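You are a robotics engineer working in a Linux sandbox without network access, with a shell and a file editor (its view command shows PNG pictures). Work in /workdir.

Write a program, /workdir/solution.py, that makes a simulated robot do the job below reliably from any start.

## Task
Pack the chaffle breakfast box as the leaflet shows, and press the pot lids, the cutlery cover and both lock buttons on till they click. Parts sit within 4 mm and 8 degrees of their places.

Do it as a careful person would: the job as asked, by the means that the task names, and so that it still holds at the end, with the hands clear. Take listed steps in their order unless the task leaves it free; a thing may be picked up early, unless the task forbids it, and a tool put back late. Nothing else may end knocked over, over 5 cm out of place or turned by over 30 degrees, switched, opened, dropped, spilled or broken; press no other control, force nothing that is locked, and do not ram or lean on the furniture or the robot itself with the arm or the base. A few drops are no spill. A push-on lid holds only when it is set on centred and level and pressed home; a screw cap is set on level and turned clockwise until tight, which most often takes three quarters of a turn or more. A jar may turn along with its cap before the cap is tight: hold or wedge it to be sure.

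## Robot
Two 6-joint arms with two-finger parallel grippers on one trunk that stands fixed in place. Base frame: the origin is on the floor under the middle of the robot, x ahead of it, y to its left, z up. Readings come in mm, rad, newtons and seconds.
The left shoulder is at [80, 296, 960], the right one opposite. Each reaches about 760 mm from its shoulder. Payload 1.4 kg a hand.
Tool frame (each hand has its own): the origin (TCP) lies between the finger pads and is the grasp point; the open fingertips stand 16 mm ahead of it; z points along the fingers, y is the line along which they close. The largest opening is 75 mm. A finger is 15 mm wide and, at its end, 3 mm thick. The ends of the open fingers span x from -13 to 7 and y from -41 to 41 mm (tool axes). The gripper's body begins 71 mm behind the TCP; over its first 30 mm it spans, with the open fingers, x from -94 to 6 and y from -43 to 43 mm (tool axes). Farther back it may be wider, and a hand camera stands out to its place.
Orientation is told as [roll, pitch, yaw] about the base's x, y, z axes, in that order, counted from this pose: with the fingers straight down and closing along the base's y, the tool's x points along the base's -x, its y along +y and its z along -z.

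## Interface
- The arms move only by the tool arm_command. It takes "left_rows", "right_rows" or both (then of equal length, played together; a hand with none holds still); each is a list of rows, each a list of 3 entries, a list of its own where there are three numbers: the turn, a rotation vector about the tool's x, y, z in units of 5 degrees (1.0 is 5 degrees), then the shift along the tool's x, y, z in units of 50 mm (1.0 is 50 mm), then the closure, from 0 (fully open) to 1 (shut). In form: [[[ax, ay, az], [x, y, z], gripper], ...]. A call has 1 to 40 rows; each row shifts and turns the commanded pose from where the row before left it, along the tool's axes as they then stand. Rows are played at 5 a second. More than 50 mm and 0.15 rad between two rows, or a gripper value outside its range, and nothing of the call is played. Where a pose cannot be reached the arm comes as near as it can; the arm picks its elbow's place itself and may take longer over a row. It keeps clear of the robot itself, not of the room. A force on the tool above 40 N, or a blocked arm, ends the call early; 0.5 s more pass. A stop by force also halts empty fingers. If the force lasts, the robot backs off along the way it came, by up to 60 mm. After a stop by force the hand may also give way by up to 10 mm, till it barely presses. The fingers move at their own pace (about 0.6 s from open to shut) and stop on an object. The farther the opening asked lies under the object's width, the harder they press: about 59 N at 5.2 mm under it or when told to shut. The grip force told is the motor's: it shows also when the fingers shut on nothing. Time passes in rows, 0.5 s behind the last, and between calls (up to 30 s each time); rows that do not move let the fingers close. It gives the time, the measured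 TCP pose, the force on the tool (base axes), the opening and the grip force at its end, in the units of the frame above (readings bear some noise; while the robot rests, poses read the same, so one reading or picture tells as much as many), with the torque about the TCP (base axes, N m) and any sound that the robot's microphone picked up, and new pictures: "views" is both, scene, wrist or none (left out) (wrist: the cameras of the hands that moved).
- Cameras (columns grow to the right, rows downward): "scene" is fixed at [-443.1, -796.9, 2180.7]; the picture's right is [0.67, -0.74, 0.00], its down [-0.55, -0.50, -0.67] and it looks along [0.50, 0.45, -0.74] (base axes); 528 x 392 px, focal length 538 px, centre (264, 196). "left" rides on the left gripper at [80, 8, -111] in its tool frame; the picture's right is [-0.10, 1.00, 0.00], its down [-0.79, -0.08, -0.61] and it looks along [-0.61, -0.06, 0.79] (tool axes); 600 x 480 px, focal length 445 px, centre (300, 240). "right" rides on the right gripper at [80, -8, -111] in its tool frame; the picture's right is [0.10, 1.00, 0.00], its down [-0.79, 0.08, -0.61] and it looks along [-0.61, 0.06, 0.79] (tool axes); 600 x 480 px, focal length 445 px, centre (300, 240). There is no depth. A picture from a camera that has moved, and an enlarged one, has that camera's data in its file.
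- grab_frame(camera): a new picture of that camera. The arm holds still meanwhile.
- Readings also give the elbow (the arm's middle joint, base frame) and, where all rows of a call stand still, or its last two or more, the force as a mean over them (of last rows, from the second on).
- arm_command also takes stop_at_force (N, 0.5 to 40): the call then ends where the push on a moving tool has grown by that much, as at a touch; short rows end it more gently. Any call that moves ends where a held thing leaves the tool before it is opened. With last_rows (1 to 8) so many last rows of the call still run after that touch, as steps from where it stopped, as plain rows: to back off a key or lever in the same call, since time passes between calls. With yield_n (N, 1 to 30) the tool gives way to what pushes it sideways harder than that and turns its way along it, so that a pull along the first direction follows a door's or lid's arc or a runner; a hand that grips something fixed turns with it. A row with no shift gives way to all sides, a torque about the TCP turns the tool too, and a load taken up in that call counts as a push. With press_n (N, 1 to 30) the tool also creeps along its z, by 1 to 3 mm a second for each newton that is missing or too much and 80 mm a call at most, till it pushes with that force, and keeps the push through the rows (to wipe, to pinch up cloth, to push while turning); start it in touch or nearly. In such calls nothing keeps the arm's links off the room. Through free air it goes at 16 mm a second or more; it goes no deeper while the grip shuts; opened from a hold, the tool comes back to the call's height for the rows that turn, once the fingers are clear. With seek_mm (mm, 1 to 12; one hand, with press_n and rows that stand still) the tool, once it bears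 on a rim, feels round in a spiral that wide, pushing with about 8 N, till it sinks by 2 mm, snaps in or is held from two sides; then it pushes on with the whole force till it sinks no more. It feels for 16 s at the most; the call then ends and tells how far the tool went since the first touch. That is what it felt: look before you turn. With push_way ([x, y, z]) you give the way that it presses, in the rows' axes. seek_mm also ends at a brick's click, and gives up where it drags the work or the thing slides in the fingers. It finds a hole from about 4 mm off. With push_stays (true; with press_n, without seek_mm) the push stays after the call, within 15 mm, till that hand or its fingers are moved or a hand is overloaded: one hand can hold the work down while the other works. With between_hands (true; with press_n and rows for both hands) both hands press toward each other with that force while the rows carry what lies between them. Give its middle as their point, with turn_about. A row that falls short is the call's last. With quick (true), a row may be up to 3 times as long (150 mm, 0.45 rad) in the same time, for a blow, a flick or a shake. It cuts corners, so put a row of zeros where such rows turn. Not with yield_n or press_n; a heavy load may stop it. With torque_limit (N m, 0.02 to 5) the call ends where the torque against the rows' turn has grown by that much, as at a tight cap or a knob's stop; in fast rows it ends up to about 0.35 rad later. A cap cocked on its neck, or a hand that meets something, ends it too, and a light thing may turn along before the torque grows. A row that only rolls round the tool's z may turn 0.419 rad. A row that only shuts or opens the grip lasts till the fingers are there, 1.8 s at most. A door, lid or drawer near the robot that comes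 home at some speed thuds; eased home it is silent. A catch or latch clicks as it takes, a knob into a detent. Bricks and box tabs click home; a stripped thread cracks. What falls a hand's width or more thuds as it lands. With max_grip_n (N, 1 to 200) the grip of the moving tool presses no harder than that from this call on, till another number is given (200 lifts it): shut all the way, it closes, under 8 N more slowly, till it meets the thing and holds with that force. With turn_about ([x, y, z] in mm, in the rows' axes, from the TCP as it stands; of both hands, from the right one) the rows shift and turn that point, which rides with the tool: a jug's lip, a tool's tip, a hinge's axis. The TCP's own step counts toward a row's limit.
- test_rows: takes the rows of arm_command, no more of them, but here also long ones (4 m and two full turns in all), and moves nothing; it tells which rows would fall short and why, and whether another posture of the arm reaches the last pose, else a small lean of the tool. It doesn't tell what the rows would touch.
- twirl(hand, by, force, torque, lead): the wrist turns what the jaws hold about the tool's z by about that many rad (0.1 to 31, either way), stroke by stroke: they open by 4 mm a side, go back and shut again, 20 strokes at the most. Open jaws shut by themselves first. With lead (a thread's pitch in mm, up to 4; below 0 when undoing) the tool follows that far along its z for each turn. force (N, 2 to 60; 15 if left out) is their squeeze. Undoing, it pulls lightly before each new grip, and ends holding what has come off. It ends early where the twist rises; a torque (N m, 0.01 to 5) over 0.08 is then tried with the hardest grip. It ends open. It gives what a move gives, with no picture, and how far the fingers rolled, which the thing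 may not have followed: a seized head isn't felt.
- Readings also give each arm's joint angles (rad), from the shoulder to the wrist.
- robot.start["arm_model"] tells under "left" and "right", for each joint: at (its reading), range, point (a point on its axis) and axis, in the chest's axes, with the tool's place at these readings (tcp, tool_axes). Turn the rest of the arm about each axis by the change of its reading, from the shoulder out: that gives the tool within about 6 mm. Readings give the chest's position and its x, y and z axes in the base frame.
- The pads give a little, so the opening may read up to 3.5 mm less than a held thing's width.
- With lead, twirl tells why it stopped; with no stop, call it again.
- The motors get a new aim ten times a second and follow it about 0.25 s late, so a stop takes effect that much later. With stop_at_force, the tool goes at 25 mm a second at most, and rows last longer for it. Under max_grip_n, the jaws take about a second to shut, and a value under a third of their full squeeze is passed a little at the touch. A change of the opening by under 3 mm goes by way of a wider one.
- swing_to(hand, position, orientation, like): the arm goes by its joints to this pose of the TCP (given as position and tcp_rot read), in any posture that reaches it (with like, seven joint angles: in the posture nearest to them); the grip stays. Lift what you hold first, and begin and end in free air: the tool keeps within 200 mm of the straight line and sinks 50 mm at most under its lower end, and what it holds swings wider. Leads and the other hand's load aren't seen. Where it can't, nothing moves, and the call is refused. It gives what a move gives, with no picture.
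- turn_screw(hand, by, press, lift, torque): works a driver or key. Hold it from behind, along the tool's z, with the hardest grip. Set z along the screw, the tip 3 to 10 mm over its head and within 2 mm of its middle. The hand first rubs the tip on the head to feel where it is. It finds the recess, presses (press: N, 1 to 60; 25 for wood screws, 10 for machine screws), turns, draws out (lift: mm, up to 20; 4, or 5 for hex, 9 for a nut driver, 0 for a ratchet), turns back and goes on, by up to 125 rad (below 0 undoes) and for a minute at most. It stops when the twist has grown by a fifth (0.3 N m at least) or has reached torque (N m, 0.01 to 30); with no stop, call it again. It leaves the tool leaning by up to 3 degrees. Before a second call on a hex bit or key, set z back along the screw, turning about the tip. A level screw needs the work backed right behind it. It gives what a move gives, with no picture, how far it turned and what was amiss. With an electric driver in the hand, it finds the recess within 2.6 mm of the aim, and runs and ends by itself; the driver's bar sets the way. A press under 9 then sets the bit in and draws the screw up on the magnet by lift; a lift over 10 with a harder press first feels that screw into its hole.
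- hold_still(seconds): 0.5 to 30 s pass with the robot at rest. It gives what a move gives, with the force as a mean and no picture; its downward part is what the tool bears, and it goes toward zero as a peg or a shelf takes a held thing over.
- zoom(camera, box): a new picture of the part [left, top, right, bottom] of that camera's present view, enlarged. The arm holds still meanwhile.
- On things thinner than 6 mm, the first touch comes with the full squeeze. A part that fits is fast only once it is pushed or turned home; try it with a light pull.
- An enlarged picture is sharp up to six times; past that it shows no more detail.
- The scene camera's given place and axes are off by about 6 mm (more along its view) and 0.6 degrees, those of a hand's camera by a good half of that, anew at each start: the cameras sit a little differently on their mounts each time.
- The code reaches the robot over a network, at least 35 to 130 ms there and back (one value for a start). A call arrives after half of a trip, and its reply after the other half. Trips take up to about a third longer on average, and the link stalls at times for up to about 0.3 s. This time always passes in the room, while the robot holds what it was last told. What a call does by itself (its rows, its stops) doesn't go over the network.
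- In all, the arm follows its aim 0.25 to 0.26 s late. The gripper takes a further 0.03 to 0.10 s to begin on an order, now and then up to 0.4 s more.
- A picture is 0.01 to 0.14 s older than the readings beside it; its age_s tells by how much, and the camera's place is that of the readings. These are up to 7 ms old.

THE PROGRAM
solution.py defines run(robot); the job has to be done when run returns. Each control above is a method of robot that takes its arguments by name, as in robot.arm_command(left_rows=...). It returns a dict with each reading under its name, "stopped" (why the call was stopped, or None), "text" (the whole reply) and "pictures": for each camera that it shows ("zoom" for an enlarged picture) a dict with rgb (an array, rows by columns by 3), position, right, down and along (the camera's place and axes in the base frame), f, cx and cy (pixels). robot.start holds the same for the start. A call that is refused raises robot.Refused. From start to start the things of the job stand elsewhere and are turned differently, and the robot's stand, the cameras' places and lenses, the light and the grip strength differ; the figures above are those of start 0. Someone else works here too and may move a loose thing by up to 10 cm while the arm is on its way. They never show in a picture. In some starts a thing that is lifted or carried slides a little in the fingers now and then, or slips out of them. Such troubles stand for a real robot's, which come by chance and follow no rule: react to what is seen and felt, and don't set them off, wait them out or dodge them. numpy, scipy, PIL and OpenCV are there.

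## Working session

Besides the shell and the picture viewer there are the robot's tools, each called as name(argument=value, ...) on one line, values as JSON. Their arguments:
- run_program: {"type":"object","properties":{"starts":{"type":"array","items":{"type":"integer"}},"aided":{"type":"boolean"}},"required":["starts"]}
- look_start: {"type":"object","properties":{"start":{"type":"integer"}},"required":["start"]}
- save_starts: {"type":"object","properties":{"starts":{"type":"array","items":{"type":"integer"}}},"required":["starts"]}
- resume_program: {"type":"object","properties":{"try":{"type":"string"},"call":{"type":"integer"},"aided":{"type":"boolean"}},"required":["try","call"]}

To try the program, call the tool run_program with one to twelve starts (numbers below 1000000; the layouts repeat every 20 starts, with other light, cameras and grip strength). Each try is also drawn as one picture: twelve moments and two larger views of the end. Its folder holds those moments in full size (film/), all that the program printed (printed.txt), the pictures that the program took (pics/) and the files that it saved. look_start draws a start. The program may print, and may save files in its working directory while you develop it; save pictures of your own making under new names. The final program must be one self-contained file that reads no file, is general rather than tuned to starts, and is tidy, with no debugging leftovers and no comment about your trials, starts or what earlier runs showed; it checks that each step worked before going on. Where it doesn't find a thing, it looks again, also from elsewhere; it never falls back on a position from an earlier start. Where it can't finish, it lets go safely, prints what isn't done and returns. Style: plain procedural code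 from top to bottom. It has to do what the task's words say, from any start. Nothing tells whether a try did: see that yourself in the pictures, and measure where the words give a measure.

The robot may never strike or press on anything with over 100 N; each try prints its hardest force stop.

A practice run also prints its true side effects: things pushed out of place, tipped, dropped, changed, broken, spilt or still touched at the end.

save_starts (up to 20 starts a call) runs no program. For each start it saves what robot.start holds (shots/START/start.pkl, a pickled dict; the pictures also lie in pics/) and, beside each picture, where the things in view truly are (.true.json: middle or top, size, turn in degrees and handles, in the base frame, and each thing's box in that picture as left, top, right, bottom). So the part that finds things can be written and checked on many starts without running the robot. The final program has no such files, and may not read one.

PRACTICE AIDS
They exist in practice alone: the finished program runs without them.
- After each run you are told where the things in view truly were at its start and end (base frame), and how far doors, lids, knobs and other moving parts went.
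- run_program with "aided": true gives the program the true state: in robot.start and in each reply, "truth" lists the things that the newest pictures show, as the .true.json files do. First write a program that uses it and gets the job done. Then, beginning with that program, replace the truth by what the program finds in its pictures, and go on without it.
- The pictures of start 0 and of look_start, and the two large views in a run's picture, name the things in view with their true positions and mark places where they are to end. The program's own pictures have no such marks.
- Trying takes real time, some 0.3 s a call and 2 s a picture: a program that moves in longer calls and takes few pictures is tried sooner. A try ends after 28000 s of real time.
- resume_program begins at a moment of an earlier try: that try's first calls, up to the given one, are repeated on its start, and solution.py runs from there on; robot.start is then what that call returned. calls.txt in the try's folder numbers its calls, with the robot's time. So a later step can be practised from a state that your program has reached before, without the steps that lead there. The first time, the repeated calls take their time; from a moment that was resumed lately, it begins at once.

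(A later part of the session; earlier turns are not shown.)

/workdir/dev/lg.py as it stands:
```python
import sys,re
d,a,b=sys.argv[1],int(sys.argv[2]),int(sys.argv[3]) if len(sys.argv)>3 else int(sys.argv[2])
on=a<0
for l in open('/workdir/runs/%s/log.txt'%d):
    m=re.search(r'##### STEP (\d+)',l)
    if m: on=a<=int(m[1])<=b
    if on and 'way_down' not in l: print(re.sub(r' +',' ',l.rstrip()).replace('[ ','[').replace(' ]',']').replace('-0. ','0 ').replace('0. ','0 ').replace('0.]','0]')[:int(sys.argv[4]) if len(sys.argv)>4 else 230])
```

```bash
cd /workdir; cat src/c_arm.py; cat dev/drv.py | head -150
```

```text
# ---------------------------------------------------------------- the arms

SIDE = {'left': 1, 'right': -1}
OTHER = {'left': 'right', 'right': 'left'}
LOW = np.array([-2.583, -1.536, 0.49, -1.536, 0.25, -2.059])
HIGH = np.array([3.019, 2.059, 3.054, 1.536, 2.89, 2.059])
STICTION = np.array([0.12, 0.4, 0.3, 0.3, 0.25, 0.2]) * DEG
BACKLASH = np.array([0.12, 0.05, 0.05, 0.05, 0.05, 0.05]) * DEG
STIFFNESS = np.array([80, 80, 80, 30, 10, 10]) * 1e3
FULL_OPENING = 75.
FINGERTIP = 16.
FINGER = np.array([[16, -6, 5, 2.5], [-10, -30, 5.5, 6.5], [-20, -39, 6, 10], [-52, -68, 6, 23.5],
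                   [-71, -94, 6, 24]])       # z, least x, greatest x, thickness
ARMS = {}
WORLD = {}


def shoulder(hand):
    return ARMS[hand]['base'][:3, 3]


def set_errors(hand, errors):
    """Takes over an arm's errors; 'skew' leads from the frame of its readings to the true one."""
    nominal = shift(60, 300 * SIDE[hand], 960)
    base = nominal @ screw([*errors[30:], 0])
    ARMS[hand].update(errors=errors, base=base, skew=base @ inverse(nominal))


def links(hand, q):
    """The frames of the six joints and of the tool."""
    s, q = SIDE[hand], np.moveaxis(np.asarray(q, float), -1, 0)
    steps = [ARMS[hand]['base'] @ about(2, -s * q[0]), shift(20) @ about(1, q[1]),
             shift(z=264) @ about(1, q[2] - np.pi / 2), shift(245, 0, 60) @ about(1, q[3] - np.pi / 2),
             shift(z=-74) @ about(0, s * (q[4] - np.pi / 2)), about(2, s * q[5]),
             shift(-44, 0, -166.3) @ about(1, np.pi)]
    return list(itertools.accumulate(steps, np.matmul))


def joint_screws(hand, frames):
    """How each joint moves the tool, as six columns of screws in the base frame."""
    s = SIDE[hand]
    axes = np.array([F[:3, k] * sign for F, k, sign in zip(frames, (2, 1, 1, 1, 0, 2), (-s, 1, 1, 1, s, s))])
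    return np.c_[np.cross([F[:3, 3] for F in frames[:6]], axes), axes].T


def solve_joints(hand, tool, straightest=np.inf):
    """The joint angles for a tool pose; not a number where it is out of reach, unless the elbow's cosine is capped."""
    s, tool = SIDE[hand], inverse(ARMS[hand]['base']) @ tool
    wrist = apply(tool, [[-44, 0, -166.3]])[..., 0, :]
    swing = np.arctan2(wrist[..., 1], wrist[..., 0])
    M = about(2, -swing) @ tool @ about(1, np.pi)
    pitch = np.arctan2(M[..., 0, 2], M[..., 2, 2])
    out, up = norm(wrist[..., :2]) - 20 + 74 * np.sin(pitch), wrist[..., 2] + 74 * np.cos(pitch)
    upper, fore = 264, np.hypot(245, 60)
    with np.errstate(invalid='ignore'):
        bend = np.arccos(np.minimum((out ** 2 + up ** 2 - upper ** 2 - fore ** 2) / (2 * upper * fore), straightest))
    lift = np.arctan2(out, up) - np.arctan2(fore * np.sin(bend), upper + fore * np.cos(bend))
    elbow = bend + np.arctan2(60, 245)
    return np.stack([-s * swing, lift, elbow, pitch - lift - elbow + np.pi,
                     np.pi / 2 - s * np.arcsin(np.clip(M[..., 1, 2], -1, 1)),
                     s * np.arctan2(M[..., 1, 0], M[..., 1, 1])], -1)


def error_terms(hand, q, slack):
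    """What a joint's true angle differs by from its reading: offset, sag, backlash, side of the load."""
    F = links(hand, q)
    p = [M[:3, 3] for M in F]
    centres = np.array([p[0], (p[1] + p[2]) / 2, (p[2] + p[3]) / 2, 0.3 * p[3] + 0.7 * p[4], p[4],
                        apply(F[6], [[-44, 0, -90]])[0]])
    force = np.outer([0, 1.47, 0.98, 0.47, 0.4, 0.55], [0, 0, -9.81e-3])
    load = np.cumsum(np.c_[force, np.cross(centres, force)][::-1], 0)[::-1]
    torque = (load * joint_screws(hand, F).T).sum(1)
    return np.hstack([np.diag(v) for v in (np.ones(6), torque, slack, np.tanh(torque / 0.05))])


def true_joints(hand, q=None):
    arm = ARMS[hand]
    q = arm['q'] if q is None else q
    return q + error_terms(hand, q, arm['slack']) @ arm['errors'][6:30]


def read_joints(hand, true):
    """What the joints read when they truly stand at these angles."""
    return true + (true - ARMS[hand]['errors'][6:12]) - true_joints(hand, true - ARMS[hand]['errors'][6:12])


def tool_pose(hand):
    return links(hand, true_joints(hand))[6]


def joint_room(hand, q):
    """How far true joint angles are from the nearest limit; below zero where they cannot be had."""
    read = q - ARMS[hand]['errors'][6:12]
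    room = np.minimum(read - LOW, HIGH - read).min(-1)
    return np.nan_to_num(np.minimum(room, q[..., 2] - LOW[2]), nan=-1.)


def nominal_mount(hand):
    s = SIDE[hand]
    along = unit(np.array([-0.6064, -0.0591 * s, 0.793]))
    down = unit(np.cross(along, [-0.097 * s, 0.9953, 0]))
    M = shift(80.4, 7.8 * s, -111)
    M[:3, :3] = np.c_[np.cross(down, along), down, along]
    return M


def mount(hand):
    return nominal_mount(hand) @ screw(ARMS[hand]['errors'][:6])


def finger_corners(side, rows):
    return np.array([(x, side * y, z) for z, x0, x1, thick in rows for x in (x0, x1) for y in (0, thick)])


FINGER_SOLIDS = {s: [solid(finger_corners(s, rows), 1.5) for rows in (FINGER[:3], FINGER[2:])] for s in (1, -1)}
BODY = [block(-94, 6, -44, 44, -101, -71), block(-74, -14, -30, 30, -200, -101)]
CAMERA = [block(74, 102, -22, 22, -134, -106), block(-14, 76, -6, 6, -130, -112)]
BODY_SOLIDS = [solid(corners, 4) for corners in (block(-94, 6, -62, 62, -101, -62), BODY[1])]
CAMERA_SOLIDS = [solid(corners, 4) for corners in CAMERA]
LINK_SOLIDS = {1: solid(block(-35, 35, -35, 35, -30, 294)), 2: solid(block(-30, 275, -35, 35, -20, 90)),
               3: solid(block(-35, 35, -35, 35, -100, 30))}


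def arm_solids(hand, frames, opening, camera=True):
    parts = BODY_SOLIDS + (CAMERA_SOLIDS if camera else [])
    for s in (1, -1):
        parts = parts + moved(shift(y=s * opening / 2), FINGER_SOLIDS[s])
    return moved(frames[6], parts) + [moved(frames[k], [body])[0] for k, body in LINK_SOLIDS.items() if camera]


def read(reply):
    """Takes over the readings of a reply, and counts the clicks that were heard."""
    WORLD['heard'] += bool(re.search(r'heard:.*(click|snap)', reply.get('text', '')))
    for hand, arm in ARMS.items():
        if hand + '_position' in reply:
            M = shift(*reply[hand + '_position'])
            M[:3, :3] = Rotation.from_euler('xyz', reply[hand + '_tcp_rot']).as_matrix()
            q = solve_joints(hand, arm['skew'] @ M @ about(1, np.pi), 0.9999)
            arm['slack'] = np.clip(arm['slack'] + (q - arm.get('q', q)) / BACKLASH, -1, 1)
            arm.update(q=q, opening=reply[hand + '_opening'], force=np.array(reply[hand + '_wrist_force']))
    return reply


def resync(hand):
    """Sets the commanded pose to the one that is read, so that it is known again."""
    arm, robot = ARMS[hand], WORLD['robot']
    arm['aim'] = arm['q'].copy()
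    M = inverse(arm['skew']) @ links(hand, arm['aim'])[6] @ about(1, np.pi)
    try:
        read(robot.swing_to(hand=hand, position=M[:3, 3].tolist(),
                            orientation=Rotation.from_matrix(M[:3, :3]).as_euler('xyz').tolist()))
    except robot.Refused:
        pass


def send(hand, path=(), rest=0, closing=0., **options):
    """Plays commanded joint angles, one set a row, and then some rows at rest; the fingers close by so many mm meanwhile."""
    arm = ARMS[hand]
    path = [arm['aim']] + list(path)
    path = np.array(path + [path[-1]] * rest)
    tools = links(hand, path)[6]
    steps = unscrew(inverse(tools[:-1]) @ tools[1:])
    closures = np.clip(arm['closure'] + np.linspace(0, closing / FULL_OPENING, len(steps)), 0, 1).tolist()
    rows = [[(v[3:] / (5 * DEG)).round(6).tolist(), (v[:3] / 50).round(6).tolist(), closure] for v, closure in zip(steps, closures)]
    arm['closure'] = closures[-1]
    for first in range(0, len(rows), 40):
        try:
            reply = read(WORLD['robot'].arm_command(**{hand + '_rows': rows[first:first + 40]}, **options))
        except WORLD['robot'].Refused as refusal:
            raise Setback(f'the {hand} arm refused a move') from refusal
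        arm['aim'] = path[min(first + 40, len(rows))]
        if reply['stopped'] or 'out of reach' in reply['text']:
            arm['shunned'].append(tools[-1])
            resync(hand)
            raise Setback(f'the {hand} arm stopped: {reply["stopped"] or "out of reach"}')
    return reply


def in_step(hand):
    """Waits for an arm in free air that lags. If it stays behind, its command is not what it was thought to be and is set anew."""
    arm = ARMS[hand]
    if abs(arm['aim'] - arm['q']).max() > 2.4 * DEG:
        send(hand, rest=4)
    if abs(arm['aim'] - arm['q']).max() <= 2.4 * DEG:
        return True
    resync(hand)
    arm['sag'] = np.zeros(6)
    return False


def in_rows(hand, corners, pace, gently=False):
    """Cuts a path through joint angles into rows, at a share of the greatest speed; gently eases in and out."""
    dense = np.vstack([np.linspace(a, b, 25)[1:] for a, b in zip(corners, corners[1:])])
    dense = np.vstack([corners[0], dense])
    tools = links(hand, dense)[6]
    steps = unscrew(inverse(tools[:-1]) @ tools[1:])
    cost = np.max([norm(steps[:, :3]) / 48, norm(steps[:, 3:]) / 0.143, abs(np.diff(dense, axis=0)).max(1) / 0.25], 0)
    done = np.r_[0, np.cumsum(cost + 1e-9)] / pace
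    marks = np.linspace(0, done[-1], int(done[-1]) + 2)[1:]
    if gently:
        marks = np.convolve(np.r_[0, 0, marks, done[-1], done[-1]], np.ones(3) / 3, 'valid')
    return np.array([np.interp(marks, done, column) for column in dense.T]).T


def grip(hand, opening, force=200):
    """Opens or shuts the fingers. A thing that turns between them may end the call early, so it is repeated."""
    ARMS[hand]['closure'] = float(np.clip(1 - opening / FULL_OPENING, 0, 1))
    try:
        send(hand, rest=1, max_grip_n=force)
    except Setback:
        send(hand, rest=1, max_grip_n=force)


def straight(hand, start, goal, pieces=6):
    """True joint angles along the straight way between two tool poses."""
    step = unscrew(inverse(start) @ goal)
    return solve_joints(hand, start @ screw(np.linspace(0, 1, pieces + 1)[:, None] * step), 0.9999)


def slide(hand, goal, speed=60., **options):
    """Moves the tool straight to a pose (speed in mm/s), with each joint led by its friction."""
    arm = ARMS[hand]
    way = straight(hand, tool_pose(hand), goal)
    room = joint_room(hand, way)
    if room[-1] < -0.03 or room.min() < min(room[0], 0) - 0.03:
        raise Setback(f'the {hand} arm cannot go straight there')
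    way = way + np.linspace(arm['q'] - way[0], read_joints(hand, way[-1]) - way[-1], len(way))
    rows = in_rows(hand, way, min(speed / 240, 0.8))
    lead = STICTION * np.tanh(np.diff(rows, axis=0, prepend=way[:1]) / (0.15 * DEG))
    rows = np.clip(rows + lead + arm['sag'], LOW - [0, 0, 0.03, 0, 0, 0], HIGH)
    send(hand, np.vstack([in_rows(hand, [arm['aim'], rows[0]], 1.), rows[1:]]), **options)
    return lead[-1]


def glide(hand, goal, speed=90.):
    """Slides to a pose in free air. Where the tool ends well off it, the arm's sag is taken anew and it is asked again."""
    arm = ARMS[hand]
    for _ in range(3):
        lead = slide(hand, goal, speed)
        if norm((tool_pose(hand) - goal)[:3, 3]) < 8:
            break
        if in_step(hand):
            arm['sag'] = np.clip(arm['aim'] - lead - arm['q'], -1.5 * DEG, 1.5 * DEG)


def settle(hand, goal, tolerance=0.7, tries=5, speed=60., point=(0, 0, 0)):
    """Slides to a pose and repeats it, asking a little less each time, until a point that rides with the tool reads there."""
    arm = ARMS[hand]
    for done in range(tries):
        lead = slide(hand, goal, speed)
        miss = (apply(tool_pose(hand), [point]) - apply(goal, [point]))[0]
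        if norm(miss) > 18:
            break
        arm['sag'] = np.clip(0.6 * arm['sag'] + 0.4 * (arm['aim'] - lead - arm['q']), -1.5 * DEG, 1.5 * DEG)
        if norm(miss * [1, 1, 0.6]) < tolerance * (1 + 0.04 * done ** 2):
            break
    return miss
"""development driver: logging, checkpoints, debug pictures"""
import sys; sys.path.insert(0,'/workdir/dev')
from u import *
import resource, core, u, functools, traceback, glob, zlib, json, re
START=os.getcwd().split('start')[-1]; CALLS=[0]; DEPTH=[0]
def L(*a):
    with open('log.txt','a') as f: print('%6.1f c%d p%d'%(WORLD.get('t') or 0,CALLS[0],len(u.LOG)),' '*DEPTH[0]+' '.join(x if isinstance(x,str) else '%.2f'%x if isinstance(x,float) else str(x) for x in a),file=f)
class Counting:
    def __init__(s,r): s.r=r; s.start=r.start; s.Refused=r.Refused
    def __getattr__(s,n):
        f=getattr(s.r,n)
        def g(**k):
            CALLS[0]+=1
            try: r=f(**k)
            except s.Refused as e: L('REFUSED',n,str(e)[:300]); raise
            tx=r.get('text','')
            extra=[l for l in tx.split('\n') if l.strip() and not re.match(r'(stops so far|t:|left_|right_|\w+ joints allow|chest|picture|truth|\s*(left|right|zoom|scene):)',l)]
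            if extra and n not in('grab_frame','zoom','swing_to'): L('TEXT',' | '.join(extra)[:400], *(['q']+[str(r[h+'_joint angles']) for h in SIDE if h+'_rows' in k] if 'reach' in tx else []))
            if 'truth' in r and r['truth']: WORLD['truth']=r['truth']
            return r
        return g
def wrap(name,pre=None,post=None):
    f=getattr(core,name)
    @functools.wraps(f)
    def g(*a,**k):
        if pre: L(name,*pre(*a,**k)); DEPTH[0]+=1
        try: r=f(*a,**k)
        finally: DEPTH[0]-=bool(pre)
        if post:
            o=post(r,*a,**k)
            if o is not None: L(name+' ->',*o)
        return r
    setattr(core,name,g)
def sd(M): v=unscrew(M); return str(np.r_[v[:3],v[3:]/DEG].round(1))
def tdesc(t): return 'lean%.0f roll%.0f'%(np.degrees(np.arccos(-t[2,2])),np.degrees(np.arcsin(abs(t[2,1]))))
def snap(views,parts,tag):
    ims=[draw(v,[(KINDS[p['kind']],p['pose'],(255,0,255) if k==len(parts)-1 else (0,255,255)) for k,p in enumerate(parts)]) for v in views]
    os.makedirs('dbg',exist_ok=True)
    for v,im in zip(views,ims): cv2.imwrite('dbg/%03d.jpg'%v.get('n',0),im[...,::-1],[cv2.IMWRITE_JPEG_QUALITY,88])
def true_rel(part):
    T=WORLD.get('truth') or []; b=[t for t in T if t['name']=='breakfast box']; box=WORLD['box']['pose']
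    c=[t for t in T if NAMES.get(t['name'],t['name'])==part['kind']]
    if not b or not c: return ''
    B=shift(*b[0]['centre'][:2],740)@about(2,b[0]['yaw']*DEG); mine=apply(inverse(box),[centre_of(part)])[0]
    e=min((apply(inverse(B),[t['centre']])[0]-mine for t in c),key=norm); return 'truth-mine '+str(e.round(1))
def hooks():
    record()
    oo=core.observe
    def observe(views,things):
        core.update_held(); b=[p['pose'].copy() for p,_ in things]; r=oo(views,things)
        L('observe',*['%s s%.2f d%s'%(p['kind'],s,sd(inverse(B)@p['pose'])) for (p,_),s,B in zip(things,r[1],b)],'warp',*[sd(inverse(tool_pose(v['hand']))@r[0][v['hand']]@tool_pose(v['hand'])) for v in views[-1:]],true_rel(things[-1][0]))
        snap(views,[p for p,_ in things],'o'); return r
    core.observe=observe
    sh=core.find_in_hand
    def still_held(part,views,*a):
        g=part['grasp'].copy(); r=sh(part,views,*a); core.update_held(); snap(views,[part],'h')
        if not r or abs(g-part['grasp']).max()>0: L('in_hand',r,'slid',sd(part['grasp']@inverse(g)))
        return r
    core.find_in_hand=still_held
    wrap('grab',lambda h,p,g:(h,p['kind'],centre_of(p).round(),'mark',float(g['mark'][0]),'which',g['which'][0],'span %.0f'%g['span'][0],'' if g['sound'][0] else 'UNSOUND',tdesc(p['pose']@g['tool'][0]),'at',g['grip'][0][:3,3].round(),'slant',str((unscrew(g['tool'][0]@inverse(g['grip'][0]))[3:]/DEG).round())),lambda r,h,p,g:('opening',ARMS[h]['opening']))
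    wrap('set_down',lambda p,t,w,b=None:(p['hand'],p['kind'],t['poses'](w)[0][:3,3].round(),'drop',float(t['drop'](w)[0]),tdesc(t['poses'](w)[0]@inverse(p['grasp']))))
    wrap('hand_over',lambda p,plan:(p['hand'],p['kind'],plan['pose'][:3,3].round(),plan['taken']['grip'][0][:3,3].round(),'mark',float(plan['mark'])))
    wrap('look_for',lambda p:(p['kind'],),lambda r,p:(centre_of(p).round(),p['pose'][2,:3].round(2)))
    wrap('find_box',lambda:(),lambda r:(WORLD['box']['pose'][:3,3].round(),))
    wrap('recover',lambda t:SETBACKS.__setitem__(0,SETBACKS[0]+1) or ('!!!',str(t) if isinstance(t,Setback) else ''.join(traceback.format_exception(t))[-900:],[a['opening'] for a in ARMS.values()]))
    wrap('press_home',lambda p:(p['kind'],),lambda r,p:(r,)); wrap('search',None,lambda r,n,*a:(n,float(r[0]),None if r[1] is None else (apply(r[1],[KINDS[n]['middle']])[0].round(),r[1][2,:3].round(2)))); wrap('ease_off_guide',lambda p,s:()); wrap('shove',lambda p,w,s:(w.round(1),s)); wrap('resync',lambda h:(h,((ARMS[h].get('aim',0)-ARMS[h]['q'])/DEG).round(1),sys._getframe(2).f_code.co_name))
    wrap('let_go',None,lambda r,h,s:(ARMS[h]['opening'],) if s==3 else None)
    ol=core.look_from
    def look_from(*a):
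        if WORLD['t']>LIMIT[0]: raise TimeUp()
        return ol(*a)
    core.look_from=look_from
    wrap('lower',None,lambda r,h,g,hs,*a:(np.round(hs,1),'left',float(r),'F',ARMS[h]['force'].round(),'xy',(tool_pose(h)-g)[:2,3].round(1)))
    wrap('settle',None,lambda r,h,g,tol=0.7,*a,**k:(r.round(1),) if norm(r)>tol*1.4 else None)
    wrap('drag',lambda h,t,l,p:(l['kind'],sd(inverse(l['pose'])@p),tdesc(t)),lambda r,h,t,l,p:(centre_of(l).round(),)); wrap('press',lambda h,g,p,n:(h,),lambda r,h,g,p,n:(WORLD['heard']-n,(apply(tool_pose(h),[p])-apply(g,[p]))[0].round(1)))
    wrap('find_again',None,lambda r,p,v,*a:(p['kind'],r,centre_of(p).round(),float(heading(p['pose'])/DEG)))
    os_=core.send
    def send(hand,*a,**k):
        q0=ARMS[hand]['q'].copy(); a0=ARMS[hand]['aim'].copy(); r=os_(hand,*a,**k)
        with open('sends.pkl','ab') as f: pickle.dump((hand,q0,a0,ARMS[hand]['aim'],ARMS[hand]['q'],ARMS[hand]['force'],sys._getframe(1).f_code.co_name,sys._getframe(2).f_code.co_name,ARMS[hand]['part'] and ARMS[hand]['part']['kind']),f)
        return r
    core.send=send
    wrap('tip_in',lambda h,p,P,g,m:(),lambda r,h,p,P,g,m:(None,) if r is None else (tdesc(r[0]),r[1][:3,3].round(),'opening',ARMS[h]['opening'],(tool_pose(h)-r[0])[:3,3].round(1)))
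    wrap('refit_riders',None,lambda r,p,v:[(x['lost'],round(float(unscrew(inverse(p['pose'])@x['pose'])[3]/DEG))) for x in riders(p) if not x.get('done')])
    wrap('draw_near',lambda p:(p['kind'],centre_of(p).round(),p['pose'][2,:3].round(1),round(float(heading(p['pose'])/DEG))),lambda r,p:(centre_of(p).round(),p['pose'][2,:3].round(1),round(float(heading(p['pose'])/DEG))))
    wrap('slide',None,lambda r,h,g,*a,**k:(tdesc(g),'yaw %.0f'%np.degrees(np.arctan2(g[1,2],g[0,2])),apply(g,[[0,0,16]])[0].round(),(tool_pose(h)-g)[:3,3].round(1),ARMS[h]['force'].round()) if sys._getframe(2).f_code.co_name in('draw_near','tip_in') else None)
    wrap('way_down',None,lambda r,*a:(float(top_mark(r)),))
    wrap('box_goal',None,lambda r:(WORLD['box']['pose'][:2,3].round(),r[0][:2,3].round(),[p['kind'] for p in r[1]]))
    wrap('seat_error',None,lambda r,p,s:(p['kind'],r[0].round(1),float(r[1])))
def checkpoint(step):
    WORLD['step']=step; core.read(WORLD['robot'].hold_still(seconds=0.5))
    b=zlib.compress(pickle.dumps((ARMS,{k:v for k,v in WORLD.items() if k!='robot'},PARTS,SIGHTINGS,SPOTS,CALLS[0])),1)
    open('/workdir/ck/%s_%.1f.ck'%(START,WORLD['t']),'wb').write(b); L('=== CHECKPOINT step',step,'call',CALLS[0],'cpu %.0f'%time.process_time(),'rss',resource.getrusage(0).ru_maxrss//1024,time.strftime('%H:%M'))
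def restore(name):
    a,w,p,s,sp,c=pickle.loads(zlib.decompress(open(name,'rb').read())); ARMS.clear(); ARMS.update(a); [x.setdefault('shunned',[]) for x in ARMS.values()]; WORLD.update(w); PARTS[:]=p; SIGHTINGS[:]=s; SPOTS[:]=sp; CALLS[0]=c
def setup(robot):
    hooks(); robot=Counting(robot); t=robot.start['t']
    if t>1:
        restore(min(glob.glob('/workdir/ck/%s_*.ck'%START),key=lambda f:abs(float(f.split('_')[-1][:-3])-t))); WORLD['robot']=robot; t0=WORLD['t']; core.read(robot.start)
        if abs(t0-t)>1:
            for h,a in ARMS.items(): a['closure']=1-a['opening']/FULL_OPENING; core.resync(h)
    return robot
class TimeUp(Exception): pass
def prepare(robot):
    robot=setup(robot); core.print=lambda *a:None
    if robot.start['t']<1:
        core.begin(robot); WORLD['tag']='cal'; core.make_ready(); WORLD['tag']='work'; checkpoint(0)
        d='/workdir/states/start%d'%(int(START)%20); os.makedirs(d,exist_ok=True); save_state(d+'/state.pkl')
def main(robot,steps=range(20),limit=1900):
    k=-1; failed=[]; LIMIT[0]=limit
    try:
        prepare(robot)
        for k in [k for k in steps if k>=WORLD['step']]:
            L('##### STEP',k,STEPS[k][0])
            try: core.persist(core.do_step,*STEPS[k],tries=TRIES[0])
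            except TROUBLES as e:
                L('GIVING UP STEP',k,str(e)); failed.append((k,str(e))); core.make_safe()
                if k in(0,10,11,14): break
                bad=[p for p in PARTS if p['kind']==STEPS[k][0] and not p.get('done')]
                bad=max(bad,key=lambda p:(p['pose'] is None,bool(p.get('lost')),p['pose'] is not None and norm(centre_of(p)-shoulder('left')))); bad.update(done=True,lost=False)
                if bad['pose'] is None: PARTS[:]=[p for p in PARTS if p is not bad]
            checkpoint(k+1)
        core.make_safe(); print('ended, setbacks',SETBACKS[0],'failed',failed)
    except TimeUp: L('TIME UP',k); print('time up at',k,failed)
    except Exception: L(traceback.format_exc()[-1500:]); print('FAILED',k)
TRIES=[6]; SETBACKS=[0]; LIMIT=[1e9]

def far(robot,kinds=('chaffle','ice pack'),least=660,seed=None):
    """pick the farthest parts and park them"""
    try:
        if robot: prepare(robot)
        if seed is not None: core.RANDOM.bit_generator.state=np.random.default_rng(seed).bit_generator.state
        LIMIT[0]=WORLD['t']+400; res=[]
        for p in list(PARTS):
            d=min(norm((centre_of(p)-shoulder(h))[:2]) for h in SIDE)
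            if p['kind'] in kinds and d>least and not p.get('done'):
                L('##### FAR',p['kind'],d); n=SETBACKS[0]
                try: core.persist(core.deliver,p,lambda maps:core.parking(p,maps,list(SIDE)),tries=3); res.append((p['kind'],round(d),'ok',SETBACKS[0]-n))
                except TROUBLES as e: L('GIVING UP',str(e)); res.append((p['kind'],round(d),str(e))); core.make_safe(); p['lost']=False
        print(res)
    except TimeUp: print('time up')
    except Exception: L(traceback.format_exc()[-1500:]); print('FAILED')

def strokes(robot):
    """try strokes on the flat chaffle and the ice pack"""
    try:
        prepare(robot); LIMIT[0]=WORLD['t']+400
        flat=[p for p in PARTS if p['kind']=='chaffle' and p['pose'][2,2]<0.5]; st=[p for p in PARTS if p['kind']=='chaffle' and p['pose'][2,2]>0.5]
        st.sort(key=lambda p:-min(norm((centre_of(p)-shoulder(h))[:2]) for h in SIDE))
        for p in flat[:1]+st[:1]+[p for p in PARTS if p['kind']=='ice pack']:
```

```bash
cd /workdir; python3 dev/lg.py 035_start58 0 1 220 | head -90
```

```text
 133.3 c75 p34 ##### STEP 0 long divider
 133.3 c75 p34 box_goal -> [535. -84.] [410 -74.] ['cheese pot', 'pot lid', 'pot lid', 'button']
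 133.3 c75 p34 grab right cheese pot [321. -151. 759.] mark 15.87 which 0 span 38 lean0 roll0 at [-5. 0 28.] slant [0 0 0]
 145.8 c78 p35 observe cheese pot s0.88 d[-0.2 -0.7 -0.2 0 0 0.3] warp [0 -0.1 -0.6 0 0 0]
 150.2 c82 p35 lower -> [13.2 0] left -0.00 F [1. 0 2.] xy [0.2 1.]
 152.8 c84 p35 grab -> opening 36.50
 154.2 c86 p36 set_down right cheese pot [300 -360 740] drop 0.00 lean0 roll0
 158.4 c88 p37 observe cheese pot s0.74 d[-0.6 -0.2 -0.7 0.1 0.3 0] warp [0 0 0 0 0 0]
 161.2 c90 p37 lower -> [-3.5] left -1.52 F [0 0 4.] xy [0.2 0.6]
 164.3 c93 p37 grab right pot lid [388. -101. 745.] mark 14.56 which 0 span 45 lean4 roll0 at [2. 0 17.] slant [0 0 0]
 172.6 c96 p38 observe pot lid s0.82 d[1.2 -1.3 -0.5 0 0 -1.8] warp [0.1 0 -1.2 0 0 -0]
 176.6 c99 p38 settle -> [2.7 -7.4 42.9]
 179.0 c101 p38 resync right [0.1 2.1 0.5 -2.8 -2.9 -0.9] in_step
 182.2 c104 p38 resync right [-0.1 2.3 0.8 -2.7 -2.8 -0.9] in_step
 185.3 c107 p38 resync right [-0.1 2.3 0.9 -2.8 -2.8 -0.9] in_step
 199.1 c115 p41 recover !!! the fingers met something beside the pot lid [74.9, 68.6]
 199.1 c115 p41 look_for box
 211.3 c125 p46 find_again -> box True [508. -37. 779.] -91.58
 211.3 c125 p46 refit_riders ->
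 211.3 c125 p46 look_for -> [508. -37. 779.] [0 0 1.]
 211.3 c125 p46 box_goal -> [508. -37.] [408. -67.] ['pot lid', 'pot lid', 'button']
 211.3 c125 p46 grab left pot lid [388. -99. 745.] mark 14.32 which 0 span 45 lean3 roll0 at [-1. 0 18.] slant [0 0 0]
 223.9 c129 p47 observe pot lid s0.96 d[-0.8 -0.4 -0.1 0 0 -0.1] warp [-0.1 0 -0.3 0 0 -0]
 226.3 c131 p47 lower -> [0] left -0.57 F [-2. 2. 1.] xy [-0.7 0.2]
 228.6 c133 p47 grab -> opening 43.40
 230.1 c135 p48 set_down left pot lid [480 225. 740] drop 0.00 lean3 roll0
 242.3 c138 p49 observe pot lid s0.92 d[0.9 0 -0.6 -0.3 0.5 0.3] warp [0 0 0 0 0 0]
 245.0 c140 p49 lower -> [-3.5] left -1.39 F [6. -2. 0] xy [1.3 -0.5]
 248.1 c143 p49 grab right pot lid [325. -48. 745.] mark 14.85 which 0 span 45 lean3 roll0 at [5. 0 17.] slant [0 0 0]
 255.2 c146 p50 observe pot lid s0.92 d[1.4 -0.4 -0.4 0 0 -0.6] warp [0.1 -0.1 -1.1 0 0 -0]
 259.2 c150 p50 lower -> [0] left 0.56 F [-2. -3. 2.] xy [-0.4 0.5]
 261.5 c152 p50 grab -> opening 43.50
 263.0 c154 p51 set_down right pot lid [295. -245. 740] drop 0.00 lean3 roll0
 266.4 c156 p52 observe pot lid s0.96 d[0.2 -1.4 -0.3 0 -0.1 -0] warp [0 0 0 0 0 0]
 268.3 c158 p52 TEXT stopped in row 1 (right hand): the force on the tool passed its limit at 40 N (the readings are from after the stop); the commanded pose is now the measured one
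 269.4 c158 p52 resync right [-0.4 0.6 0.2 -0.7 0.1 -0.2] send
 270.1 c159 p52 recover !!! the right arm stopped: stopped in row 1 (right hand): the force on the tool passed its limit at 40 N (the readings are from after the stop); the commanded pose is now the measured one [55.4, 4
 271.4 c160 p52 box_goal -> [508. -37.] [408. -67.] ['button']
 271.4 c160 p52 set_down right pot lid [295. -245. 740] drop 0.00 lean3 roll0
 275.7 c162 p53 observe pot lid s0.99 d[-0.1 -0.2 -0.3 0.1 0.5 0.1] warp [0 0 0 0 0 0]
 280.1 c166 p53 lower -> [-3.5] left -3.25 F [-2. 0 6.] xy [-1.1 -0.2]
 283.1 c169 p53 grab right button [396. -155. 747.] mark 15.73 which 0 span 20 lean20 roll0 at [-8. 0 17.] slant [0 0 0]
 289.6 c172 p54 observe button s0.89 d[1.1 -0.2 -0.3 0 0 -0.5] warp [-0.2 -0.1 -0.6 0 0 -0]
 293.7 c176 p54 lower -> [7.3 0] left 0.13 F [-2. -1. 4.] xy [-0.1 -0.4]
 295.6 c178 p54 grab -> opening 18.90
 297.1 c180 p55 set_down right button [445. -250 740] drop 0.00 lean20 roll0
 299.9 c182 p56 observe button snan d[0.1 -1.3 -0.4 0.6 -0.2 0] warp [0 0 0 0 0 -0]
 302.5 c184 p56 lower -> [-3.5] left -2.01 F [-5. 0 5.] xy [-1. 0.1]
 305.6 c187 p56 grab right box [508. -37. 779.] mark 9.33 which 1 span 10 lean6 roll0 at [0 -78. 55.] slant [0 0 0]
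 311.8 c190 p57 observe box s0.85 d[-0.7 -0.6 -0.1 0 -0.1 -0] warp [0 -0.1 -0.1 0 0 0]
 318.5 c196 p57 lower -> [11.4 0] left -0.14 F [0 -1. 2.] xy [-0.4 0.3]
 320.2 c198 p57 grab -> opening 9.70
 320.2 c198 p57 drag box [32.7 -99.1 0 0 0 0] lean6 roll0
 325.8 c201 p57 settle -> [2.3 1.5 0.1]
 328.1 c203 p57 drag -> [407. -66. 779.]
 329.3 c205 p58 observe box s0.79 d[-2. 3.3 0.1 -0.1 0.1 0.8] warp [0.1 0.3 0.3 0 0 0]
 329.3 c205 p58 grab left short divider [551. 160 775.] mark 8.39 which 0 span 3 lean2 roll0 at [4. 0 44.] slant [0 0 0]
 337.8 c208 p59 observe stand s0.81 d[-0.2 0 0 0 0 0.1] short divider s0.96 d[0 0 -0.1 0 0 0.1] warp [0.1 0 -0.2 0 -0.1 0]
 343.0 c213 p59 lower -> [13.1 0] left 0.10 F [3. 0 1.] xy [0.5 -0.6]
 344.8 c215 p59 grab -> opening 2.10
 345.6 c216 p59 drag stand [-4.2 -37.8 0 0 0 -12.8] lean2 roll0
 351.9 c221 p59 drag -> [545. 164. 752.]
 351.9 c221 p59 look_for stand
 364.9 c232 p64 find_again -> stand True [546. 162. 752.] -99.29
 364.9 c232 p64 refit_riders -> (np.False_, 0) (np.False_, 6) (np.False_, 0)
 364.9 c232 p64 look_for -> [546. 162. 752.] [0 0 1.]
 364.9 c232 p64 grab left long divider [578. 156. 775.] mark 12.76 which 0 span 5 lean27 roll4 at [1. 0 38.] slant [4. 0 1.]
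 374.6 c235 p65 observe stand s0.83 d[-2.1 0 0 0 0 0.2] long divider s0.96 d[-1.6 0 0 -0.1 0 0.2] warp [-0.2 -0.1 0.9 -0.2 0 0.1]
 380.3 c241 p65 lower -> [22.2 11.1 0] left -0.25 F [2. -1. 2.] xy [0.9 0.1]
 382.9 c244 p65 settle -> [-0.5 -0.5 1.5]
 383.9 c245 p65 grab -> opening 2.10
 385.5 c247 p66 set_down left long divider [411. -65. 743.] drop 0.00 lean27 roll0
 395.4 c251 p68 observe box s0.77 d[-0.1 0.4 0 0 0 0.1] long divider s0.91 d[2.3 -0.7 -0.1 -0.2 -0.2 0.3] warp [-0.2 0.2 -0.4 0 0.2 0]
 405.7 c262 p68 lower -> [56. 51. 37.4 23.8 10.1 -3.5] left 0.84 F [2. -4. 2.] xy [-0.6 -0.6]
 409.0 c267 p70 observe box s0.77 d[0.1 0.1 0.1 0 0 0] long divider s0.86 d[-0.8 -0.3 0 0 -0.1 -0.1] warp [0.3 0.5 0.6 0 0 0.1]
 409.0 c267 p70 seat_error -> long divider [-0.9 -0.1 -0.1] 0.16
 410.9 c268 p70 === CHECKPOINT step 1 call 268 cpu 70 rss 364 07:32
 410.9 c268 p70 ##### STEP 1 short divider
 410.9 c268 p70 grab left short divider [546. 164. 775.] mark 16.25 which 0 span 3 lean15 roll6 at [2. 0 54.] slant [0 0 0]
 416.0 c271 p71 observe stand s0.20 d[0.2 1.7 0 0 0 0.2] short divider s0.72 d[1.2 2.2 -0.2 -9.3 0 0.2] warp [-0.1 0.5 0 0 0 0]
 416.0 c271 p71 recover !!! the short divider has shifted [20.1, 21.8]
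 416.0 c271 p71 grab left short divider [553. 162. 775.] mark 13.68 which 0 span 5 lean15 roll1 at [5. 0 41.] slant [4. 0 -2.]
 422.0 c274 p72 observe stand s0.57 d[1.3 0.8 0 0 0 -0.2] short divider s0.77 d[0.2 -0.2 0.2 -4.3 0.1 0.1] warp [-1. 0.2 -2.1 -0.1 0 0]
 422.0 c274 p72 recover !!! the short divider has shifted [25.3, 21.8]
 422.0 c274 p72 grab right short divider [554. 161. 775.] mark 5.86 which 0 span 3 lean63 roll8 at [42. 0 47.] slant [0 0 0]
 434.1 c278 p73 observe stand s0.83 d[-3.1 -1.7 0 0 0 0.2] short divider s1.00 d[-3.4 -1.9 -0.2 0 0 0] warp [-0.4 -0.4 -1.6 0.1 -0.1 0]
 441.3 c284 p73 lower -> [11.3 0] left 3.14 F [-10 -5. 2.] xy [1.2 1.2]
 443.7 c287 p73 settle -> [1.1 1. 2.1]
 444.7 c288 p73 grab -> opening 2.30
 446.6 c290 p74 hand_over right short divider [388. -153. 854.] [-10 0 50] mark 10.25
```

```bash
cd /workdir; cat src/d_space.py; cat dev/lg.py
```

```text
# ---------------------------------------------------------------- free space

TABLE = 740.
ORIGIN = np.array([100., -1000.])
MAP_SIZE = (900, 1800)
MARGINS = (1, 2, 4, 7, 12)
PARTS = []


def cells(points):
    ij = (points[..., :2] - ORIGIN).astype(np.int32)
    return np.clip(ij[..., 0], 0, MAP_SIZE[0] - 1), np.clip(ij[..., 1], 0, MAP_SIZE[1] - 1)


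def stamp(heights, solids):
    """Raises a height map to the tops of solids."""
    for planes, corners in solids:
        i, j = cells(np.array([corners.min(0) - 10, corners.max(0) + 10]))
        x, y = np.ogrid[i[0]:i[1] + 1, j[0]:j[1] + 1]
        a, b, c, d = planes.T[:, :, None, None].astype(np.float32)
        c = np.where(abs(c) < 1e-4, np.float32(1e-4), c)
        z = -(a * (x + ORIGIN[0] + 0.5).astype(np.float32) + (b * (y + ORIGIN[1] + 0.5) + d).astype(np.float32)) / c
        up = c[:, 0, 0] > 0
        top = z[up].min(0)
        window = heights[i[0]:i[1] + 1, j[0]:j[1] + 1]
        np.maximum(window, np.where(top > z[~up].max(0), top, 0), out=window)


def standing(without=()):
    return [p for p in PARTS if p['pose'] is not None and not p['hand'] and not any(p is w for w in without)]


def relief(without=(), extra=()):
    """Height maps of all that stands on the table, one for each margin that may be kept from it."""
    things = np.zeros(MAP_SIZE, np.float32)
    for part in standing(without):
        stamp(things, moved(part['pose'], KINDS[part['kind']]['solids']))
    stamp(things, extra)
    return [cv2.dilate(np.maximum(things + 0.5 * m, WORLD['fixtures']), np.ones((2 * m + 1, 2 * m + 1), np.uint8))
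            for m in MARGINS]


def finger_cloud():
    """Points on both shut fingers, and the side that each belongs to."""
    points = []
    for z in np.r_[16:-20:-4, -20:-72:-6]:
        x0, x1, thick = (np.interp(-z, -FINGER[:, 0], FINGER[:, k]) for k in (1, 2, 3))
        xs = np.linspace(x0, x1, 4 if z == 16 else 3)
        points += [(x, s * y, z, s) for s in (1, -1) for x in xs for y in (0, thick)]
    return np.array(points)


def block_cloud(corners, spacing):
    low, high = corners.min(0), corners.max(0)
    points = np.array(list(itertools.product(*(np.linspace(a, b, int((b - a) / spacing) + 2) for a, b in zip(low, high)))))
    return points[((points == low) | (points == high)).sum(1) > 1]


FINGER_CLOUD = finger_cloud()
BODY_CLOUD = np.vstack([block_cloud(corners, 16) for corners in BODY + CAMERA])


def fingers(opening):
    return FINGER_CLOUD[:, :3] + FINGER_CLOUD[:, 3:] * [0, opening / 2, 0]


def over_cells(tools, points, openings=0.):
    """For points that ride with tools, their heights and their cells in the flattened map. A fourth column tells the finger."""
    rows = np.concatenate([tools[:, :3, :3], tools[:, :3, 1:2] * np.reshape(openings, (-1, 1, 1)) / 2, tools[:, :3, 3:]], -1)
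    rows[:, :2, 4] -= ORIGIN
    columns = np.c_[points, np.zeros((len(points), 4 - points.shape[1])), np.ones(len(points))].astype(np.float32)
    x, y, z = (rows[:, k].astype(np.float32) @ columns.T for k in range(3))
    return z, x.astype(np.int32) * MAP_SIZE[1] + y.astype(np.int32)


def above(tools, points, heights):
    z, cell = over_cells(tools, points)
    return (z - heights.take(cell, mode='clip')).min(1)


def clearance(tools, openings, maps):
    """For each tool pose, how many of the margins the hand keeps; 0 where it collides."""
    level = np.zeros(len(tools), int)
    for first in range(0, len(tools), 1000):
        some = np.arange(first, min(first + 1000, len(tools)))
        z, cell = over_cells(tools[some], FINGER_CLOUD, openings[some])
        for heights in maps:
            free = (z > heights.take(cell, mode='clip')).all(1)
            if heights is maps[0]:
                free[free] = above(tools[some[free]], BODY_CLOUD, maps[3]) > 4
            some, z, cell = some[free], z[free], cell[free]
            level[some] += 1
    return level


ARM_BALLS = np.array([(1, 0, 0, z, 48) for z in (0, 90, 180, 264)] + [(2, x, 0, 57, 52) for x in (60, 120, 185, 252)]
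                     + [(3, 60, 0, -72, 44), (4, 0, 0, 0, 42),
                        (6, -44, 0, -125, 36), (6, -44, 30, -78, 52), (6, -44, -30, -78, 52),
                        (6, -22, 25, -30, 36), (6, -22, -25, -30, 36), (6, 0, 25, 0, 22), (6, 0, -25, 0, 22),
                        (6, 86, 0, -120, 26), (6, 35, 0, -120, 26)], float)


def balls(hand, q):
    F = links(hand, q)
    return np.stack([apply(F[int(b[0])], [b[1:4]])[..., 0, :] for b in ARM_BALLS], -2)


def body_gap(hand, q):
    """How far the hand is from where it would meet its own upper arm, the arms' plate or the trunk."""
    centres = balls(hand, q)[..., 9:, :]
    along = apply(inverse(links(hand, q)[1]), centres)
    gaps = [norm(along - np.clip(along, 0, [0, 0, 264])) - 50,
            norm(np.maximum(centres[..., ::2] - [150, 890], 0)) - 8,
            norm(np.maximum(abs(centres[..., :2]) - [90, 130], 0))]
    return (np.min(gaps, 0) - ARM_BALLS[9:, 4]).min(-1)


def carried(hand):
    """The corners of the part in the hand, in the tool frame."""
    part = ARMS[hand]['part']
    return apply(part['grasp'], KINDS[part['kind']]['cloud']) if part else np.zeros((0, 3))


def arm_gap(hand, q, other_q=None):
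    """The distance between the arms, with what they hold, for each set of joint angles."""
    clouds = []
    for h, angles in ((hand, q), (OTHER[hand], true_joints(OTHER[hand]) if other_q is None else other_q)):
        load = carried(h)
        load = load[::len(load) // 24 + 1]
        clouds.append((np.concatenate([balls(h, angles), apply(links(h, angles)[6], load)], -2),
                       np.r_[ARM_BALLS[:, 4], np.full(len(load), 15.)]))
    (a, ra), (b, rb) = clouds
    return (norm(a[..., :, None, :] - b[..., None, :, :]) - ra[:, None] - rb).min((-1, -2))


def headroom(hand, q, maps):
    """How far the arm and its load stay above the things on the table."""
    cloud = np.vstack([BODY_CLOUD, fingers(ARMS[hand]['opening']), carried(hand)])
    wrist = balls(hand, q)[:, 6:10] - [0, 0, 40]
    return np.minimum(above(links(hand, q)[6], cloud, maps[-1]), (wrist[..., 2] - maps[-1][cells(wrist)]).min(1))


def raised(hand, q, height):
    """Joint angles with the tool lifted, and drawn back where it would be out of reach."""
    tool = links(hand, q)[6]
    inward = unit(shoulder(hand)[:2] - tool[:2, 3])
    for back in (0, 10, 25, 50, 90):
        new = solve_joints(hand, shift(*(inward * back), height) @ tool)
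        new[3] = min(new[3], HIGH[3] - 0.02 + ARMS[hand]['errors'][9])
        if joint_room(hand, new) > 0:
            return new
    return q


def home(hand):
    s = SIDE[hand]
    return solve_joints(hand, shift(290, 440 * s, 950) @ about(2, 0.55 * s) @ about(1, np.pi - 0.1))


def route(hand, goal, maps):
    """A way for the joints that passes over everything, or None. An open pot is kept level.

    Where an end of it is close to something, the way may be as close, but it dips into the margins only near that end.
    """
    start, part = true_joints(hand), ARMS[hand]['part']
    full, ends = bool(part) and KINDS[part['kind']].get('full', False), np.array([start, goal])

    def gaps(q):
        lean = np.arccos(np.clip((links(hand, q)[6] @ part['grasp'])[:, 2, 2], -1, 1)) / DEG if full else np.zeros(len(q))
        return np.c_[headroom(hand, q, maps), arm_gap(hand, q), body_gap(hand, q), 12 - lean]

    def free(q):
        away = norm(links(hand, q)[6][:, None, :3, 3] - links(hand, ends)[6][:, :3, 3])
        found = gaps(q)
        return (found >= least.min(0)).all() and (found[:, 0] >= np.minimum((least[:, 0] + 0.25 * away).min(1), 0)).all()
    least = np.minimum([10, 25, 0, 0], gaps(ends) - [1, 4, 1, 3])
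    ways = [[start, goal]]
    for height in (25, 55, 90, 140):
        a, b = raised(hand, start, height), raised(hand, goal, height)
        ways += [[start, b, goal], [start, a, goal], [start, a, b, goal]]
    a, b = solve_joints(hand, links(hand, ends)[6] @ shift(z=-70))
    ways += [way for way in ([start, b, goal], [start, a, goal], [start, a, b, goal]) if joint_room(hand, np.array(way[1:-1])).min() > 0]
    back = start + (home(hand) - start) * [1, 0, 0, 0, 0, 0]
    ways += [[start, via, raised(hand, goal, 70), goal] for via in (back, (start + home(hand)) / 2)]
    ways += [[start, raised(hand, start, 70), home(hand), raised(hand, goal, 70), goal]]
    for direct, way in itertools.product((True, False) if full else (False, True), ways):
        if direct:
            tools = links(hand, way)[6]
            way = np.vstack([start] + [straight(hand, a, b)[1:] for a, b in zip(tools, tools[1:])])
            if joint_room(hand, way[1:]).min() < -0.01 or abs(np.diff(way, axis=0)).max() > 1:
                continue
        if free(in_rows(hand, way, 0.3)):
            return list(way)
    return None


def stand_aside(hand):
    """Takes a hand out of the middle; what it holds keeps its lean."""
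    maps, goal = relief(), home(hand)
    if ARMS[hand]['part']:
        tools = about(2, SIDE[hand] * (true_joints(hand)[0] - goal[0]) + RANDOM.normal(size=300) * 0.3) @ tool_pose(hand)
        tools[:, :3, 3] = RANDOM.uniform([300, 380, 850], [450, 520, 980], (300, 3)) * [1, SIDE[hand], 1]
        q = solve_joints(hand, tools)
        q = q[joint_room(hand, q) > 0.05]
        q = q[(headroom(hand, q, maps) > 20) & (body_gap(hand, q) > 5)]
        goal = min(q, key=lambda angles: norm(angles - goal), default=true_joints(hand))
    travel(hand, goal, maps)


def travel(hand, goal, maps=None, rest=0, again=True):
    """Brings an arm to true joint angles through free air; the other arm makes way if need be.

    An arm that is or was nearly stretched takes longer to come to rest.
    """
    maps, other, loaded = maps or relief(), OTHER[hand], bool(ARMS[hand]['part'])
    may_yield = norm(true_joints(other) - home(other)) > 0.1 and norm(goal - home(hand)) > 0 and not ARMS[other]['part']
    way = None if may_yield and arm_gap(hand, goal) < 30 else route(hand, goal, maps)
    if way is None and may_yield:
        travel(other, home(other), maps)
        way = route(hand, goal, maps)
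    if way is None:
        raise Setback(f'no free way for the {hand} arm')
    stretched = min(q[2] for q in way) < 0.95
    way = np.clip([ARMS[hand]['aim']] + [read_joints(hand, q) + ARMS[hand]['sag'] for q in way[1:]], LOW - [0, 0, 0.03, 0, 0, 0], HIGH)
    send(hand, in_rows(hand, way, 0.7 if loaded or stretched else 1., loaded or stretched), rest * (7 if stretched else 1))
    if again and not in_step(hand):
        travel(hand, goal, maps, rest, False)
import sys,re
d,a,b=sys.argv[1],int(sys.argv[2]),int(sys.argv[3]) if len(sys.argv)>3 else int(sys.argv[2])
on=a<0
for l in open('/workdir/runs/%s/log.txt'%d):
    m=re.search(r'##### STEP (\d+)',l)
    if m: on=a<=int(m[1])<=b
    if on and 'way_down' not in l: print(re.sub(r' +',' ',l.rstrip()).replace('[ ','[').replace(' ]',']').replace('-0. ','0 ').replace('0. ','0 ').replace('0.]','0]')[:int(sys.argv[4]) if len(sys.argv)>4 else 230])
```

```bash
cd /workdir; cat /tmp/s2.py; grep -n -E "^ *15[5-9]|^ *160" runs/035_start58/calls.txt | cut -c1-400; ls runs/035_start58; cat runs/035_start58/printed.txt | head; grep -c . runs/035_start58/calls.txt; grep -h "passed its limit" runs/03[035]_start*/log.txt | grep TEXT | cut -c1-120
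```

```text
import sys,pickle; sys.path.insert(0,'/workdir/dev')
from u import *
import glob, drv
run=sys.argv[1]; st=run.split('start')[1]
f=open('/workdir/runs/%s/sends.pkl'%run,'rb'); S=[]
while True:
    try: S.append(pickle.load(f))
    except EOFError: break
reset(); drv.restore(sorted(glob.glob('/workdir/ck/%s_*.ck'%st))[0])
a,b=int(sys.argv[2]),int(sys.argv[3])
np.set_printoptions(linewidth=200,suppress=True)
print(len(S))
for i,s in list(enumerate(S))[a:b]:
    h,q0,a0,a1,q1,F,f1,f2,part=s
    print(i,h[0],f1,f2,part,'d0',((a0-q0)/DEG).round(1),'d1',((a1-q1)/DEG).round(1),'q',q1.round(2),links(h,q1)[6][:3,3].round(),F.round())
155:155 266.4 s arm_command
156:156 266.4 s grab_frame
157:157 268.3 s arm_command
158:158 269.4 s arm_command
159:159 270.1 s swing_to
160:160 271.4 s arm_command
calls.txt
dbg
film
film.png
log.txt
pics
printed.txt
sends.pkl
solution.py
views.pkl
ended, setbacks 7 failed []
977
 567.5 c335 p83  TEXT stopped in row 1 (left hand): the force on the tool passed its limit at 40 N (the readings are fro
 596.8 c394 p86  TEXT stopped in row 1 (left hand): the force on the tool passed its limit at 40 N (the readings are fro
 268.3 c158 p52  TEXT stopped in row 1 (right hand): the force on the tool passed its limit at 40 N (the readings are fr
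```

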